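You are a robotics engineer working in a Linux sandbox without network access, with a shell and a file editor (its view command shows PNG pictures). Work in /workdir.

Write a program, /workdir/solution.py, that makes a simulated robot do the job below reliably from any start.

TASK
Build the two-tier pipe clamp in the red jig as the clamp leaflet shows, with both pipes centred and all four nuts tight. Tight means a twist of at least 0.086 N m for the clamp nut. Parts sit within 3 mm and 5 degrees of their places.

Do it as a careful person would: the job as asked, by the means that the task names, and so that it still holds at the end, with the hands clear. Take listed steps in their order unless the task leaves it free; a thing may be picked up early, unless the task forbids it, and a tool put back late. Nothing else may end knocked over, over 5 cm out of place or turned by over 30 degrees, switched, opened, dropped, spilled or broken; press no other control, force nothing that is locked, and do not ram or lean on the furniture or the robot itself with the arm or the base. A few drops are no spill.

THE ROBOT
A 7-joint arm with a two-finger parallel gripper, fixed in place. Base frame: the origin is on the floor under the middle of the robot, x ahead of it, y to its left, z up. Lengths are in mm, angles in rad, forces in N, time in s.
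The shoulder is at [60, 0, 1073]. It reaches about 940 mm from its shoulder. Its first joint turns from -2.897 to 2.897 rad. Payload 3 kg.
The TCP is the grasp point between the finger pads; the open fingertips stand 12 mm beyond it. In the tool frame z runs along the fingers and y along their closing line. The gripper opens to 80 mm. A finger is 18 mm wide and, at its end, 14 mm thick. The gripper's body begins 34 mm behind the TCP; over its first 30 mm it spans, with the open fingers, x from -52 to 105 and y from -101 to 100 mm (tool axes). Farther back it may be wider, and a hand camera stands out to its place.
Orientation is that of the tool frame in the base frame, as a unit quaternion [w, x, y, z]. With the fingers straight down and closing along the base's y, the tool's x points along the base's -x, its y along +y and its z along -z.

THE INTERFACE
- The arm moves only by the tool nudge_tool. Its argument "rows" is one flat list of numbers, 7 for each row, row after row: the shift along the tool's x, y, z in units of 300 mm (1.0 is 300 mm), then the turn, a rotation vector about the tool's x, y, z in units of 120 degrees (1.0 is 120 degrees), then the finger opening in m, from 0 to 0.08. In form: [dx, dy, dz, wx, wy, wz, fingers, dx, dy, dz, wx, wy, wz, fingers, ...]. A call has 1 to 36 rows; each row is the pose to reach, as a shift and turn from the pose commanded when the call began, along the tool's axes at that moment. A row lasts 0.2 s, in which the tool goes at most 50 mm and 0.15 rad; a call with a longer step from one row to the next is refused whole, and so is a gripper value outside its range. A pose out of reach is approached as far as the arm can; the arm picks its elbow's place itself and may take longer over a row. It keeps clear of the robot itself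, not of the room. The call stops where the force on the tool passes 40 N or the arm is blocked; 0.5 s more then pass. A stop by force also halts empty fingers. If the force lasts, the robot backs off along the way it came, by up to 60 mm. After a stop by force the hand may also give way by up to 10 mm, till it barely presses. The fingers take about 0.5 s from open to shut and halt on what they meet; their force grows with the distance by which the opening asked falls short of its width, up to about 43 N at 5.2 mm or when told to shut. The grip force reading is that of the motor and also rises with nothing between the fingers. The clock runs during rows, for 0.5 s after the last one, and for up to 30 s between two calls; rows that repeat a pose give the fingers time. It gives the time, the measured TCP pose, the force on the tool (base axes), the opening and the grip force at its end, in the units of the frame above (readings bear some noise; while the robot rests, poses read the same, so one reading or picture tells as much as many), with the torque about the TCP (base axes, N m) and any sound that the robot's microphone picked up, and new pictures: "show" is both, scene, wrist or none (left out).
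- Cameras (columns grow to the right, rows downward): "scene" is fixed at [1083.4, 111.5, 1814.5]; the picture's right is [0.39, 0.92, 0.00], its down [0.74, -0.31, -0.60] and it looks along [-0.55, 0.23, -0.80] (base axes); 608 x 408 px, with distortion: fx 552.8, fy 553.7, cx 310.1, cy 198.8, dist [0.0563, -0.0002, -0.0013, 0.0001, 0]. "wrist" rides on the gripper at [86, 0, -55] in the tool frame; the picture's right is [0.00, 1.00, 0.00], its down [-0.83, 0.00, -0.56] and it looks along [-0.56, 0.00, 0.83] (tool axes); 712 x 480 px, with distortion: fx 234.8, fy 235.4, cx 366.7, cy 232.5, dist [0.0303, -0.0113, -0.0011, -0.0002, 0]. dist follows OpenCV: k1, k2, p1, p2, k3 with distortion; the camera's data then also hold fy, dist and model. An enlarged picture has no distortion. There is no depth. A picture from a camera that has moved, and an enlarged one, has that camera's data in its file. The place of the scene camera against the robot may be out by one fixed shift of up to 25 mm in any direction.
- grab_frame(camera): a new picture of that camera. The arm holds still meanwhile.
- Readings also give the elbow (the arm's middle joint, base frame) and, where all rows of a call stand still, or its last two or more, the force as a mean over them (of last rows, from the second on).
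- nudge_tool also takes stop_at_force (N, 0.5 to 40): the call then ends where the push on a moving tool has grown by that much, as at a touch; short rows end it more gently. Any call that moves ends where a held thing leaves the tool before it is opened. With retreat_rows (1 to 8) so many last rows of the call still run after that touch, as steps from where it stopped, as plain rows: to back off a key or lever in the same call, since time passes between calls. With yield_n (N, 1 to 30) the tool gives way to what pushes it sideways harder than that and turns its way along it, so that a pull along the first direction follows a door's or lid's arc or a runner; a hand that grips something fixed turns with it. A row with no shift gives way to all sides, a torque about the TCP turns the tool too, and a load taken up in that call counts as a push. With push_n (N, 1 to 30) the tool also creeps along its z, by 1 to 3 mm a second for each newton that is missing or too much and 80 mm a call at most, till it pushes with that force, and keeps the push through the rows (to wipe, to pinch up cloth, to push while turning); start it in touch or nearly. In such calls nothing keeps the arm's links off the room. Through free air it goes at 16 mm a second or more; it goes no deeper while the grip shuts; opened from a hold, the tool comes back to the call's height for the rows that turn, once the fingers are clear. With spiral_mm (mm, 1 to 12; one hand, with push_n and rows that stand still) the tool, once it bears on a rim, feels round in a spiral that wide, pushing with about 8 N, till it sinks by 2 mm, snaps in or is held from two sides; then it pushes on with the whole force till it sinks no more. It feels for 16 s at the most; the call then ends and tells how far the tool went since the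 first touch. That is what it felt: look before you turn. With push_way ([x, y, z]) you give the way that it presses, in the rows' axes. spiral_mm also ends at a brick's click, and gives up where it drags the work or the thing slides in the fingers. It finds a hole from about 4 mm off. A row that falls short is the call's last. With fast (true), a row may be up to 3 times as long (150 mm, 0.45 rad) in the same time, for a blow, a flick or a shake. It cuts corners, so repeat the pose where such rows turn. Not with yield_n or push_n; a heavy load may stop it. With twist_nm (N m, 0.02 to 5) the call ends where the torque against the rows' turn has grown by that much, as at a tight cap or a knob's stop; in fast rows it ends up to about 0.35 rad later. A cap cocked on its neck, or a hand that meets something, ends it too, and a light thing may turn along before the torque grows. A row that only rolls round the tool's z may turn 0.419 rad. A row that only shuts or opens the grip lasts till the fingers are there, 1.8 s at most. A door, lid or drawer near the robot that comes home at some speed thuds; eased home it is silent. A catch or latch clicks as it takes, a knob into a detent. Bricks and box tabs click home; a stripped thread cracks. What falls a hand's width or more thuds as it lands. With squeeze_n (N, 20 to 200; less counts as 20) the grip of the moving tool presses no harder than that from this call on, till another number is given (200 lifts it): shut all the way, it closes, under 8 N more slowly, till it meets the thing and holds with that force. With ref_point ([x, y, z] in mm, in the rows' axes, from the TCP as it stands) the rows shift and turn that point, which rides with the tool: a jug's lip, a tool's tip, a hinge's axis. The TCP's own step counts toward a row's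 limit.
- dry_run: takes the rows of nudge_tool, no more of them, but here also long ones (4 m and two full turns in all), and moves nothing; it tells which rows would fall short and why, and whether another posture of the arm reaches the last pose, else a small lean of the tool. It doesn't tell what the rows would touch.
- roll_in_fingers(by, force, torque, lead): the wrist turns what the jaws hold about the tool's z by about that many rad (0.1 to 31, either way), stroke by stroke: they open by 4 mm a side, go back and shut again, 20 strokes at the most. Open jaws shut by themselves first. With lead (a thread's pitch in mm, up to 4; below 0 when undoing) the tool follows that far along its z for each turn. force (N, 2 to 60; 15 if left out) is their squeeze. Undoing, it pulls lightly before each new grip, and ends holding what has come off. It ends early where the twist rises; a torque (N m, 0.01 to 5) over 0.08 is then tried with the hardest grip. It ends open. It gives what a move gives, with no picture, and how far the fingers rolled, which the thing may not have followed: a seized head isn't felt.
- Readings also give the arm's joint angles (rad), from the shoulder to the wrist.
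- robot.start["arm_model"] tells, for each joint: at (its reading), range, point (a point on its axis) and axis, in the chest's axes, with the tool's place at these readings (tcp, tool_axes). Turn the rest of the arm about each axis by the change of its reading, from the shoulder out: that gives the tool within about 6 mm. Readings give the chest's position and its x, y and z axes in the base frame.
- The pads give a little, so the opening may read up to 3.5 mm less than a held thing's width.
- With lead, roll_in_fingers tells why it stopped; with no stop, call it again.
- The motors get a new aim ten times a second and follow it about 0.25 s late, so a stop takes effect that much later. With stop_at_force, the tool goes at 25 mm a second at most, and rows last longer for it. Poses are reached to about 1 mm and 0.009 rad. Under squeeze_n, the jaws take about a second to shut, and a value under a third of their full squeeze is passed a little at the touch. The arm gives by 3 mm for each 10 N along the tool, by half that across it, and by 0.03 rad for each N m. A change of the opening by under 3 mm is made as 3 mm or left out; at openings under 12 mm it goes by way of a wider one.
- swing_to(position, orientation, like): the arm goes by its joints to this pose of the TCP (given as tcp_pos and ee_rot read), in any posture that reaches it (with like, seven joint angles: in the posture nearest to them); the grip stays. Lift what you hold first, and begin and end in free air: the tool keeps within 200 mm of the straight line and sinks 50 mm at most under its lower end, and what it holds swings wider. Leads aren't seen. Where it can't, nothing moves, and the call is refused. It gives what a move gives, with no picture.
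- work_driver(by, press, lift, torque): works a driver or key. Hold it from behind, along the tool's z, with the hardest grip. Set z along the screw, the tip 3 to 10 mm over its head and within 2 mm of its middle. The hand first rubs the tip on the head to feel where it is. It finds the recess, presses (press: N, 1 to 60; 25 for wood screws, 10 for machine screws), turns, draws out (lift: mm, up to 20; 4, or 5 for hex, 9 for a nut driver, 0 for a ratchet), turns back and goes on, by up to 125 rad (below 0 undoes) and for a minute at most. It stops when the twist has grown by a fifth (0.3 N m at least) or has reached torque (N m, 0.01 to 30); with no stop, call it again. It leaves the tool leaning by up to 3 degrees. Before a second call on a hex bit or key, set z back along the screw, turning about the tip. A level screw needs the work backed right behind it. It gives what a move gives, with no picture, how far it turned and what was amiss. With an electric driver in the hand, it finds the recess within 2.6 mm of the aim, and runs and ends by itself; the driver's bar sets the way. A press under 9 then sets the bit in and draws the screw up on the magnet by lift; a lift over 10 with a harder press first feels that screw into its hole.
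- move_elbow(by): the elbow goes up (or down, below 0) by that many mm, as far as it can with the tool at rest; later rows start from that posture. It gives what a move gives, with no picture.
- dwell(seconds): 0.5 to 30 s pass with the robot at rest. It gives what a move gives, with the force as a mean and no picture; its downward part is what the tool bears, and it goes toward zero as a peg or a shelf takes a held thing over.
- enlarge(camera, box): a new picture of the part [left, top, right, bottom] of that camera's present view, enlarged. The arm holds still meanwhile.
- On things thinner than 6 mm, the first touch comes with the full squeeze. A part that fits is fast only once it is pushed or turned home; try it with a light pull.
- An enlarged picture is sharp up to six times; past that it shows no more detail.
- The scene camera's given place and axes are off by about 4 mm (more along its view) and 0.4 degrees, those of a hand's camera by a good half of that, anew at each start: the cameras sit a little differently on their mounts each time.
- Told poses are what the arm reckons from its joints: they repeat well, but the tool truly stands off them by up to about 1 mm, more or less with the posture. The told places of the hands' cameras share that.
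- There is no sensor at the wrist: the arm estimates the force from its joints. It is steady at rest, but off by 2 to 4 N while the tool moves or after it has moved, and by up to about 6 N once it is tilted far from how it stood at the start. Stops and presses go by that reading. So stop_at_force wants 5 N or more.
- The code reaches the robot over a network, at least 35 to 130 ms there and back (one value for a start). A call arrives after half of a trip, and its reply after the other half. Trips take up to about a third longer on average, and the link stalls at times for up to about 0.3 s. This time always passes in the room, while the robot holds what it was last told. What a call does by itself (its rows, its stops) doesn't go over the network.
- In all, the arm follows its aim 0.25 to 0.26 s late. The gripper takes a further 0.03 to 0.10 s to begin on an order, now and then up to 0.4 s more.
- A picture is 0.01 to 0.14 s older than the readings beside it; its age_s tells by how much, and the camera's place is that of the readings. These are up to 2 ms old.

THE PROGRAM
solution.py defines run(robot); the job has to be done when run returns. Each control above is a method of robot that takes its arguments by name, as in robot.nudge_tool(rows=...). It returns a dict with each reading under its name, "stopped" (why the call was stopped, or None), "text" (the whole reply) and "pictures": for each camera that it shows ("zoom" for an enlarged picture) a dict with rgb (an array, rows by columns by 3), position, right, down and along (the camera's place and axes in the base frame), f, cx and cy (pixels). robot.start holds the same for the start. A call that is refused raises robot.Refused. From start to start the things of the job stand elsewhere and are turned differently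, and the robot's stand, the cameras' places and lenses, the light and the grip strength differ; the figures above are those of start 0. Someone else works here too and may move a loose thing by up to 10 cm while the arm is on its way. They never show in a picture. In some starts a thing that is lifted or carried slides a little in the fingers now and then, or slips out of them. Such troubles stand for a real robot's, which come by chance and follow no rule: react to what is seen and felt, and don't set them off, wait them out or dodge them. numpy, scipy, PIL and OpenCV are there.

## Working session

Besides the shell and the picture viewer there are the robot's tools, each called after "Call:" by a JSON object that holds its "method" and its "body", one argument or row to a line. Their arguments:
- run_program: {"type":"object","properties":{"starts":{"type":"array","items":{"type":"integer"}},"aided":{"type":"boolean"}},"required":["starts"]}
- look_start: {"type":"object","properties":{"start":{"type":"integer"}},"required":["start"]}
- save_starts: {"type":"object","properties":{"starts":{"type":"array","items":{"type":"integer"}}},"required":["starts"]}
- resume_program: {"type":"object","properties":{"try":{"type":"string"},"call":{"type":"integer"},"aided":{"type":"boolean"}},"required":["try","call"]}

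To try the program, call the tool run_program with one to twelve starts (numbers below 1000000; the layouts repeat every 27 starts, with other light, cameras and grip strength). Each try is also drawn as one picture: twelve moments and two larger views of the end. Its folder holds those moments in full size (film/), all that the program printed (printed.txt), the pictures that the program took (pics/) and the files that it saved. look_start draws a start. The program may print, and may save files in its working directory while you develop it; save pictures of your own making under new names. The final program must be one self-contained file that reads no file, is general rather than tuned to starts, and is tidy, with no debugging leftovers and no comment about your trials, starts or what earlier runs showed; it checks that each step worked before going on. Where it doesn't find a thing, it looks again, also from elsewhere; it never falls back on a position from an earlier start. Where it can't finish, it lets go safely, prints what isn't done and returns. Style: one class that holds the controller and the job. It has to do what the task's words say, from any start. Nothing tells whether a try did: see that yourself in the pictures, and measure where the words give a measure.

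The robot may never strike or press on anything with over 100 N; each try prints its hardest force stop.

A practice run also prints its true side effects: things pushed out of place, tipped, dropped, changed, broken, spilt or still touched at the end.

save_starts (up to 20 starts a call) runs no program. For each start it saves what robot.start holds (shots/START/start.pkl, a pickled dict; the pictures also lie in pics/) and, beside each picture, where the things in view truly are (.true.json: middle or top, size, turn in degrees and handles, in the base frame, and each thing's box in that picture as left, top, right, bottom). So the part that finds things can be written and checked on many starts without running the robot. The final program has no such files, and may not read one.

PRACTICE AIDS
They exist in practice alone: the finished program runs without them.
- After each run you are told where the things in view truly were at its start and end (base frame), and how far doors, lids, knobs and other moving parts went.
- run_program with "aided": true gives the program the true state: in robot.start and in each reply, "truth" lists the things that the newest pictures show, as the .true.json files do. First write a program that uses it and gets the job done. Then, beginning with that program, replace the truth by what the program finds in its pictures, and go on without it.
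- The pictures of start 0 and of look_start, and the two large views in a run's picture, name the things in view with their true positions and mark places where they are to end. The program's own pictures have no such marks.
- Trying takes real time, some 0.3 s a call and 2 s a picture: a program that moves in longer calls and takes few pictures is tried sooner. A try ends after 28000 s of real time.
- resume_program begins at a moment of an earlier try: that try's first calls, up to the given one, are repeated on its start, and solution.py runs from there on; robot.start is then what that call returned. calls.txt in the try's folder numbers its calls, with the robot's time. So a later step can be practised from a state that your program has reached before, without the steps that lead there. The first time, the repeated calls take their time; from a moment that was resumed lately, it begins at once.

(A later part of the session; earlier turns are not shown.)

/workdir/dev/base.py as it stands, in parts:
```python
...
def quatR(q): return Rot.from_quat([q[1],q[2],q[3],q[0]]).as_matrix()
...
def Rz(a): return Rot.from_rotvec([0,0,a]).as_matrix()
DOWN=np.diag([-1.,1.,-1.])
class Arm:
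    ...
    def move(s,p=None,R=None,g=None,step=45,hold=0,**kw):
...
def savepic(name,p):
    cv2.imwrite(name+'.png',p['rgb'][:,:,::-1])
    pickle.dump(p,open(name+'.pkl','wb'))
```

Call:
{"method": "run_program", "body": {
  "starts": [1],
  "aided": true
}}

```text
start 1: the program ran to its end; ended at 4 s after 12 calls; force stops 0; side effects: none; picture: runs/004_start1/film.png
truly, at the start (base frame, mm): red clamp jig middle [574.0, 37.0, 760.0], turned -51.0 degrees; stud plate middle [660.0, 105.0, 807.0], turned -51.0 degrees; green half shell middle [398.0, 100.0, 759.0], turned -66.0 degrees; green half shell middle [337.0, 261.0, 750.0], turned -80.0 degrees; thick steel pipe middle [484.0, -35.0, 761.0], turned -142.0 degrees; green half shell middle [329.0, 167.0, 759.0], turned -51.0 degrees; green half shell middle [486.0, 139.0, 759.0], turned -51.0 degrees; gold spacer plate middle [573.0, -138.0, 759.0], turned -51.0 degrees; gold spacer plate middle [610.0, -184.0, 759.0], turned -51.0 degrees; black half shell middle [448.0, 186.0, 757.0], turned -51.0 degrees; black half shell middle [533.0, 422.0, 748.0], turned -1.0 degrees; thin steel pipe middle [779.0, -43.0, 758.0], turned 39.0 degrees; black half shell middle [568.0, 204.0, 757.0], turned -51.0 degrees; black half shell middle [530.0, 251.0, 757.0], turned -51.0 degrees; silver cover plate middle [651.0, -75.0, 760.0], turned -51.0 degrees; silver cover plate middle [688.0, -122.0, 760.0], turned -51.0 degrees
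truly, at the end (base frame, mm): red clamp jig middle [574.0, 37.0, 760.0], turned -51.0 degrees; stud plate middle [660.0, 105.0, 807.0], turned -51.0 degrees; green half shell middle [398.0, 100.0, 759.0], turned -66.0 degrees; green half shell middle [337.0, 261.0, 750.0], turned -80.0 degrees; thick steel pipe middle [484.0, -35.0, 761.0], turned -142.0 degrees; green half shell middle [329.0, 167.0, 759.0], turned -51.0 degrees; green half shell middle [486.0, 139.0, 759.0], turned -51.0 degrees; gold spacer plate middle [573.0, -138.0, 759.0], turned -51.0 degrees; gold spacer plate middle [610.0, -184.0, 759.0], turned -51.0 degrees; black half shell middle [448.0, 186.0, 757.0], turned -51.0 degrees; black half shell middle [533.0, 422.0, 748.0], turned -1.0 degrees; thin steel pipe middle [779.0, -43.0, 758.0], turned 39.0 degrees; black half shell middle [568.0, 204.0, 757.0], turned -51.0 degrees; black half shell middle [530.0, 251.0, 757.0], turned -51.0 degrees; silver cover plate middle [651.0, -75.0, 760.0], turned -51.0 degrees; silver cover plate middle [688.0, -122.0, 760.0], turned -51.0 degrees
dict_keys(['stopped', 'text', 'clock', 'tcp_pos', 'ee_rot', 'wrist_force', 'ft_torque', 'finger_gap', 'grip_force', 'joint angles', 'elbow', 'chest position', 'chest axes', 'truth', 'pictures', 'arm_model'])
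{'name': 'red clamp jig', 'centre': [574.0, 37.0, 760.0], 'size': [156.0, 88.0, 22.0], 'yaw': -51.0, 'tilt': 0, 'foot_top_z': [749.0, 771.0]}
1.72 times; it has an f, cx and cy of its own {'position': array([ 806. , -697.2, 1367.4]), 'right': array([0.9454, 0.3259, 0.    ]), 'down': array([ 0.1998, -0.5797, -0.7899]), 'along': array([-0.2574,  0.7468, -0.6132]), 'f': 826.3, 'cx': 72.5, 'cy': 304.4, 'age_s': 0.093} (410, 608, 3)
clock: 3.4
tcp_pos: [650.8, 98.1, 1020.5]
ee_rot: [0.163, -0.324, 0.93, 0.059]
wrist_force: [0.8, 0.1, 2.6]
ft_torque: [0.02, 0.08, 0.04]
finger_gap: 80.0
grip_force: 0.1
joint angles: [0.707, 0.106, -0.571, 2.182, 0.417, 0.606, -0.838]
elbow: [166.9, 33.1, 1380.0]
joints allow a turn about the tool's z of: [2.967, -2.793]
chest position: [-0.0, -0.2, 1073.1]
chest axes: [[1.0, 0.0, 0.0], [0.0, 1.0, 0.0], [0.0, 0.0, 1.0]]
```

```bash
cd /workdir; ls runs/004_start1 runs/004_start1/*/; cat runs/004_start1/calls.txt | cut -c1-200
```

```text
runs/004_start1:
calls.txt
film
film.png
pics
printed.txt
solution.py
w0.pkl
w0.png
z0.pkl
z0.png
zz0.pkl
zz0.png
zz1.pkl
zz1.png
zz2.pkl
zz2.png
zz3.pkl
zz3.png
zz4.pkl
zz4.png
zz5.pkl
zz5.png
zz6.pkl
zz6.png
zz7.pkl
zz7.png
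zz8.pkl
zz8.png

runs/004_start1/film/:
00_0s.png
01_0s.png
02_0s.png
03_3s.png
04_3s.png
05_3s.png
06_3s.png
07_3s.png
08_3s.png
09_4s.png
10_4s.png
11_4s.png

runs/004_start1/pics/:
000_scene.json
000_scene.png
000_wrist.json
000_wrist.png
001_zoom.json
001_zoom.png
003_scene.json
003_scene.png
003_wrist.json
003_wrist.png
004_zoom.json
004_zoom.png
005_zoom.json
005_zoom.png
006_zoom.json
006_zoom.png
007_zoom.json
007_zoom.png
008_zoom.json
008_zoom.png
009_zoom.json
009_zoom.png
010_zoom.json
010_zoom.png
011_zoom.json
011_zoom.png
012_zoom.json
012_zoom.png
1 0.1 s enlarge
2 2.2 s nudge_tool
3 3.4 s nudge_tool
4 3.4 s enlarge
5 3.5 s enlarge
6 3.6 s enlarge
7 3.6 s enlarge
8 3.7 s enlarge
9 3.8 s enlarge
10 3.8 s enlarge
11 3.9 s enlarge
12 4.0 s enlarge
```

View /workdir/runs/004_start1/w0.png

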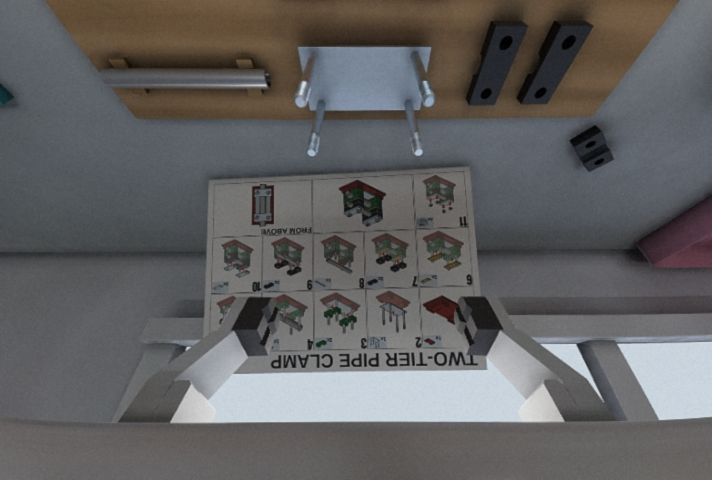

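```bash
cd /workdir/runs/004_start1; python3 -c "
import cv2,numpy as np
im=[cv2.imread(f'zz{k}.png') for k in range(9)]
print([i.shape for i in im])
cv2.imwrite('../../tmp/a.png',np.vstack([np.hstack(im[k:k+3]) for k in (0,3,6)]))"
```

```text
[(481, 712, 3), (481, 712, 3), (481, 712, 3), (481, 712, 3), (481, 712, 3), (481, 712, 3), (481, 712, 3), (481, 712, 3), (481, 712, 3)]
```

View /workdir/tmp/a.png

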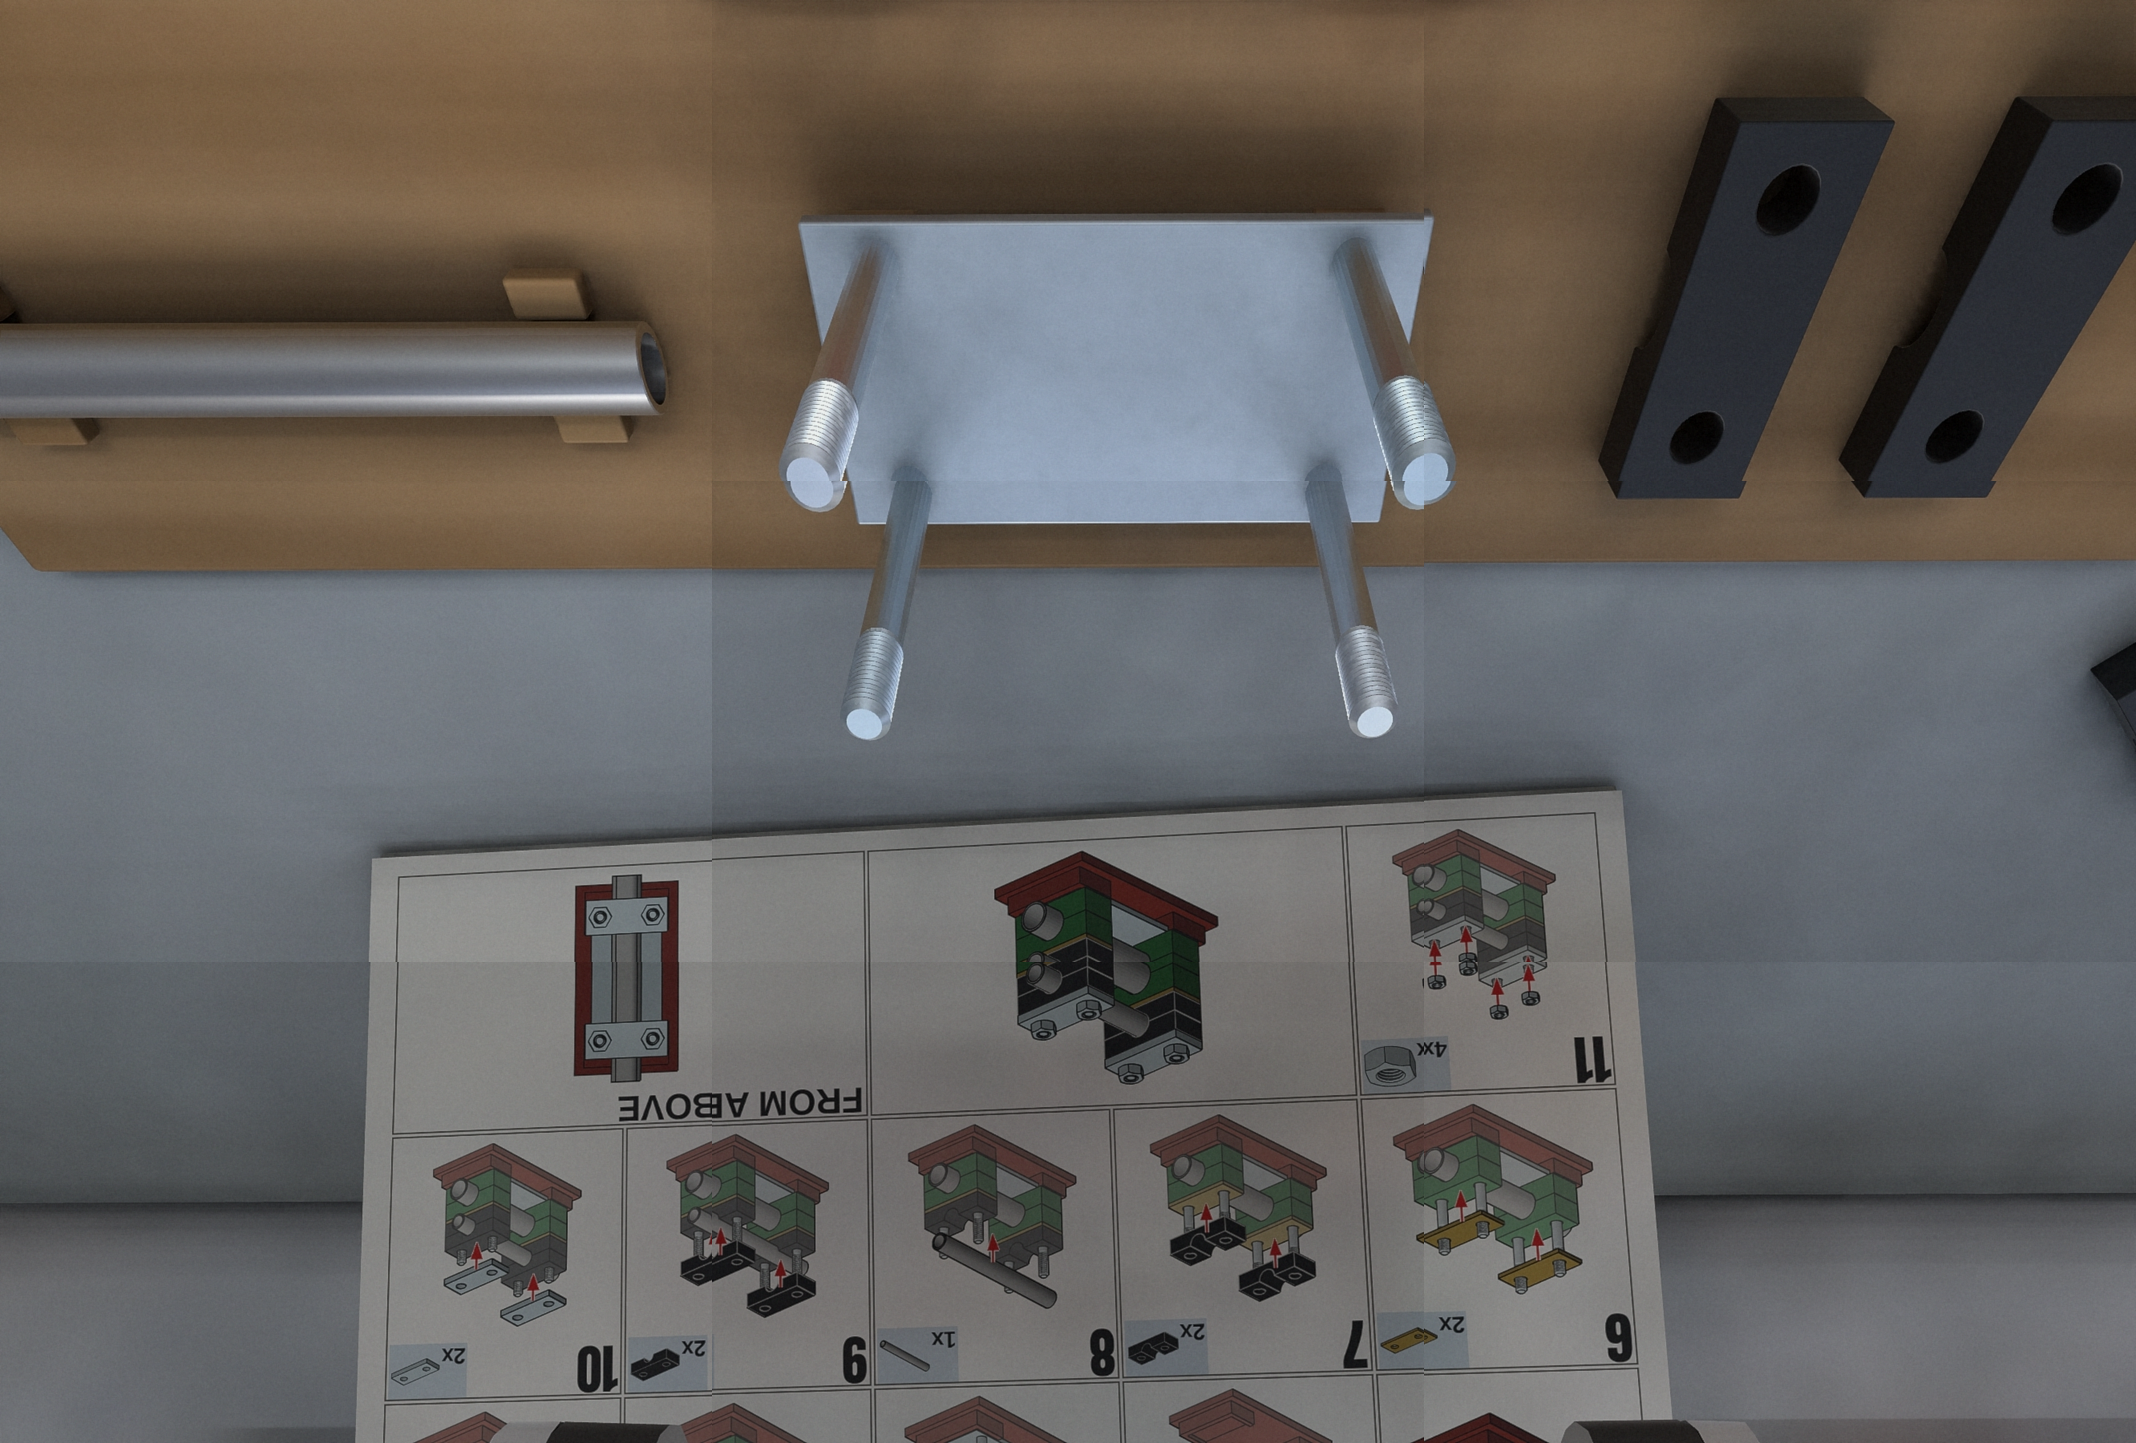

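```bash
cd /workdir; cat >> dev/base.py <<'E'
CAMP=np.array([86.,0,-55]); _t=np.arctan2(0.5609,0.828)
CAMR=np.array([[0,1,0],[-np.cos(_t),0,-np.sin(_t)],[-np.sin(_t),0,np.cos(_t)]]).T
def proj(pic,P):
    P=np.atleast_2d(P)-pic['position']
    x=P@pic['right']/(P@pic['along']); y=P@pic['down']/(P@pic['along'])
    return np.c_[x*pic['f']+pic['cx'],y*pic.get('fy',pic['f'])+pic['cy']]
def zoom_at(a,P,rad,cam='wrist'):
    pic=dict(a.r.start['pictures'][cam])
    if cam=='wrist':
        Rc=a.R@CAMR; pic.update(position=a.p+a.R@CAMP,right=Rc[:,0],down=Rc[:,1],along=Rc[:,2])
    H,W=pic['rgb'].shape[:2]
    u,v=proj(pic,P)[0]; h=pic['f']*rad/((np.array(P)-pic['position'])@pic['along'])
    w=h*W/H
    l=min(max(u-w,0),W-2*w); t=min(max(v-h,0),H-2*h)
    z=a.r.enlarge(camera=cam,box=[int(l),int(t),int(l+2*w),int(t+2*h)])
    p=z['pictures']['zoom']; p['tcp']=a.p.copy(); p['R']=a.R.copy(); p['truth']=z.get('truth')
    return p
def aim(P,dist,yaw,tilt):
    """camera looks at P; tilt = angle of sight line from the vertical, the camera axis on P"""
    R=Rz(yaw)@DOWN@Rot.from_rotvec([0,_t-tilt,0]).as_matrix()
    c=np.array(P)-R@CAMR[:,2]*dist
    return c-R@CAMP,R
E
cat dev/base.py > solution.py; cat >> solution.py <<'E'
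def run(robot):
    a=Arm(robot)
    jig=np.array([574,37,760.]); yaw=np.radians(-51)
    ex=np.array([np.cos(yaw),np.sin(yaw),0]); ey=np.array([-ex[1],ex[0],0])
    B=lambda x,y,z: np.array([574,37,z])+ex*x+ey*y
    R=Rz(yaw+np.pi/2)@DOWN
    a.move(B(0,0,1060),R)
    savepic('leaf',zoom_at(a,[0,0,0],1,'scene') if 0 else robot.enlarge(camera='scene',box=[420,30,608,157])['pictures']['zoom'])
    savepic('leaf2',robot.enlarge(camera='scene',box=[430,50,530,117])['pictures']['zoom'])
    for name,P,rad,d in [('jig',B(0,0,760),62,260),('stud',B(0,110,800),60,290),('gl',B(-160,-97,765),45,200),('gu',B(-135,-5,769),45,200),('bl',B(-195,-5,765),45,200),('bu',B(-135,100,765),45,200),('gold',B(135,-110,761),45,200),('silver',B(135,-10,764),45,200)]:
        for k,(yw,tilt) in enumerate([(np.pi/2,0),(np.pi/4,0.8)]):
            p,R=aim(P,d,yaw+yw,tilt)
            if p[2]<890: 
                p,R=aim(P,d+(890-p[2])/np.cos(tilt),yaw+yw,tilt)
            a.move(p,R,g=80)
            savepic(f'{name}{k}',zoom_at(a,P,rad))
    # the hand
    a.move(B(0,-100,1000),Rz(yaw+np.pi/2)@DOWN)
    sc=robot.start['pictures']['scene']
    P=np.array([560,-200,1000.])
    v=P-sc['position']; az=np.arctan2(v[1],v[0]); el=np.arctan2(-v[2],np.hypot(v[0],v[1]))
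    ax=np.array([-np.sin(az),np.cos(az),0])
    for k,yw in enumerate([-np.pi/2,-np.pi,-1.5*np.pi]):
        R=Rot.from_rotvec(ax*el).as_matrix()@Rz(az+yw)@DOWN
        r=a.move(P,R,g=30); print(r['text'])
        savepic(f'hand{k}',zoom_at(a,P-R[:,2]*50,90,'scene'))
E
```

```text
(no output)
```

Call:
{"method": "run_program", "body": {
  "starts": [1]
}}

```text
start 1: the program ran to its end; ended at 51 s after 42 calls; force stops 0; side effects: none; picture: runs/005_start1/film.png
truly, at the start (base frame, mm): red clamp jig middle [574.0, 37.0, 760.0], turned -51.0 degrees; stud plate middle [660.0, 105.0, 807.0], turned -51.0 degrees; green half shell middle [398.0, 100.0, 759.0], turned -66.0 degrees; green half shell middle [337.0, 261.0, 750.0], turned -80.0 degrees; thick steel pipe middle [484.0, -35.0, 761.0], turned -142.0 degrees; green half shell middle [329.0, 167.0, 759.0], turned -51.0 degrees; green half shell middle [486.0, 139.0, 759.0], turned -51.0 degrees; gold spacer plate middle [573.0, -138.0, 759.0], turned -51.0 degrees; gold spacer plate middle [610.0, -184.0, 759.0], turned -51.0 degrees; black half shell middle [448.0, 186.0, 757.0], turned -51.0 degrees; black half shell middle [533.0, 422.0, 748.0], turned -1.0 degrees; thin steel pipe middle [779.0, -43.0, 758.0], turned 39.0 degrees; black half shell middle [568.0, 204.0, 757.0], turned -51.0 degrees; black half shell middle [530.0, 251.0, 757.0], turned -51.0 degrees; silver cover plate middle [651.0, -75.0, 760.0], turned -51.0 degrees; silver cover plate middle [688.0, -122.0, 760.0], turned -51.0 degrees
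truly, at the end (base frame, mm): red clamp jig middle [574.0, 37.0, 760.0], turned -51.0 degrees; stud plate middle [660.0, 105.0, 807.0], turned -51.0 degrees; green half shell middle [398.0, 100.0, 759.0], turned -66.0 degrees; green half shell middle [337.0, 261.0, 750.0], turned -80.0 degrees; thick steel pipe middle [484.0, -35.0, 761.0], turned -142.0 degrees; green half shell middle [329.0, 167.0, 759.0], turned -51.0 degrees; green half shell middle [486.0, 139.0, 759.0], turned -51.0 degrees; gold spacer plate middle [573.0, -138.0, 759.0], turned -51.0 degrees; gold spacer plate middle [610.0, -184.0, 759.0], turned -51.0 degrees; black half shell middle [448.0, 186.0, 757.0], turned -51.0 degrees; black half shell middle [533.0, 422.0, 748.0], turned -1.0 degrees; thin steel pipe middle [779.0, -43.0, 758.0], turned 39.0 degrees; black half shell middle [568.0, 204.0, 757.0], turned -51.0 degrees; black half shell middle [530.0, 251.0, 757.0], turned -51.0 degrees; silver cover plate middle [651.0, -75.0, 760.0], turned -51.0 degrees; silver cover plate middle [688.0, -122.0, 760.0], turned -51.0 degrees
clock: 42.6
tcp_pos: [560.3, -199.1, 999.7]
ee_rot: [0.064, -0.218, 0.934, -0.277]
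wrist_force: [-0.6, -2.1, 0.1]
ft_torque: [0.04, -0.08, 0.03]
finger_gap: 30.2
grip_force: 0.0
joint angles: [0.747, -0.086, -1.084, 2.41, -1.002, 0.557, 0.009]
elbow: [118.0, -46.0, 1390.9]
joints allow a turn about the tool's z of: [1.92, -3.665]
chest position: [-0.0, -0.1, 1073.1]
chest axes: [[1.0, 0.0, 0.0], [0.0, 1.0, 0.0], [0.0, 0.0, 1.0]]
clock: 45.6
tcp_pos: [560.2, -200.3, 999.5]
ee_rot: [0.247, 0.505, 0.813, -0.153]
wrist_force: [-0.7, -1.6, 1.0]
ft_torque: [0.12, -0.2, 0.16]
finger_gap: 30.2
grip_force: 0.0
joint angles: [0.614, -0.07, -0.956, 2.416, -1.009, 0.539, 1.592]
elbow: [120.0, -39.8, 1392.1]
joints allow a turn about the tool's z of: [0.349, -5.411]
chest position: [-0.0, -0.1, 1073.1]
chest axes: [[1.0, 0.0, 0.0], [0.0, 1.0, 0.0], [0.0, 0.0, 1.0]]
clock: 51.2
tcp_pos: [559.8, -199.4, 1000.2]
ee_rot: [0.282, 0.932, 0.218, 0.065]
wrist_force: [0.0, -2.3, 1.2]
ft_torque: [0.4, -0.03, 0.01]
finger_gap: 30.2
grip_force: 0.1
joint angles: [-1.808, -0.648, 1.552, 2.473, 0.524, 0.346, 2.079]
elbow: [184.9, 164.0, 1325.9]
joints allow a turn about the tool's z of: [0.349, -6.283]
chest position: [-0.0, -0.2, 1073.1]
chest axes: [[1.0, 0.0, 0.0], [0.0, 1.0, 0.0], [0.0, 0.0, 1.0]]
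```

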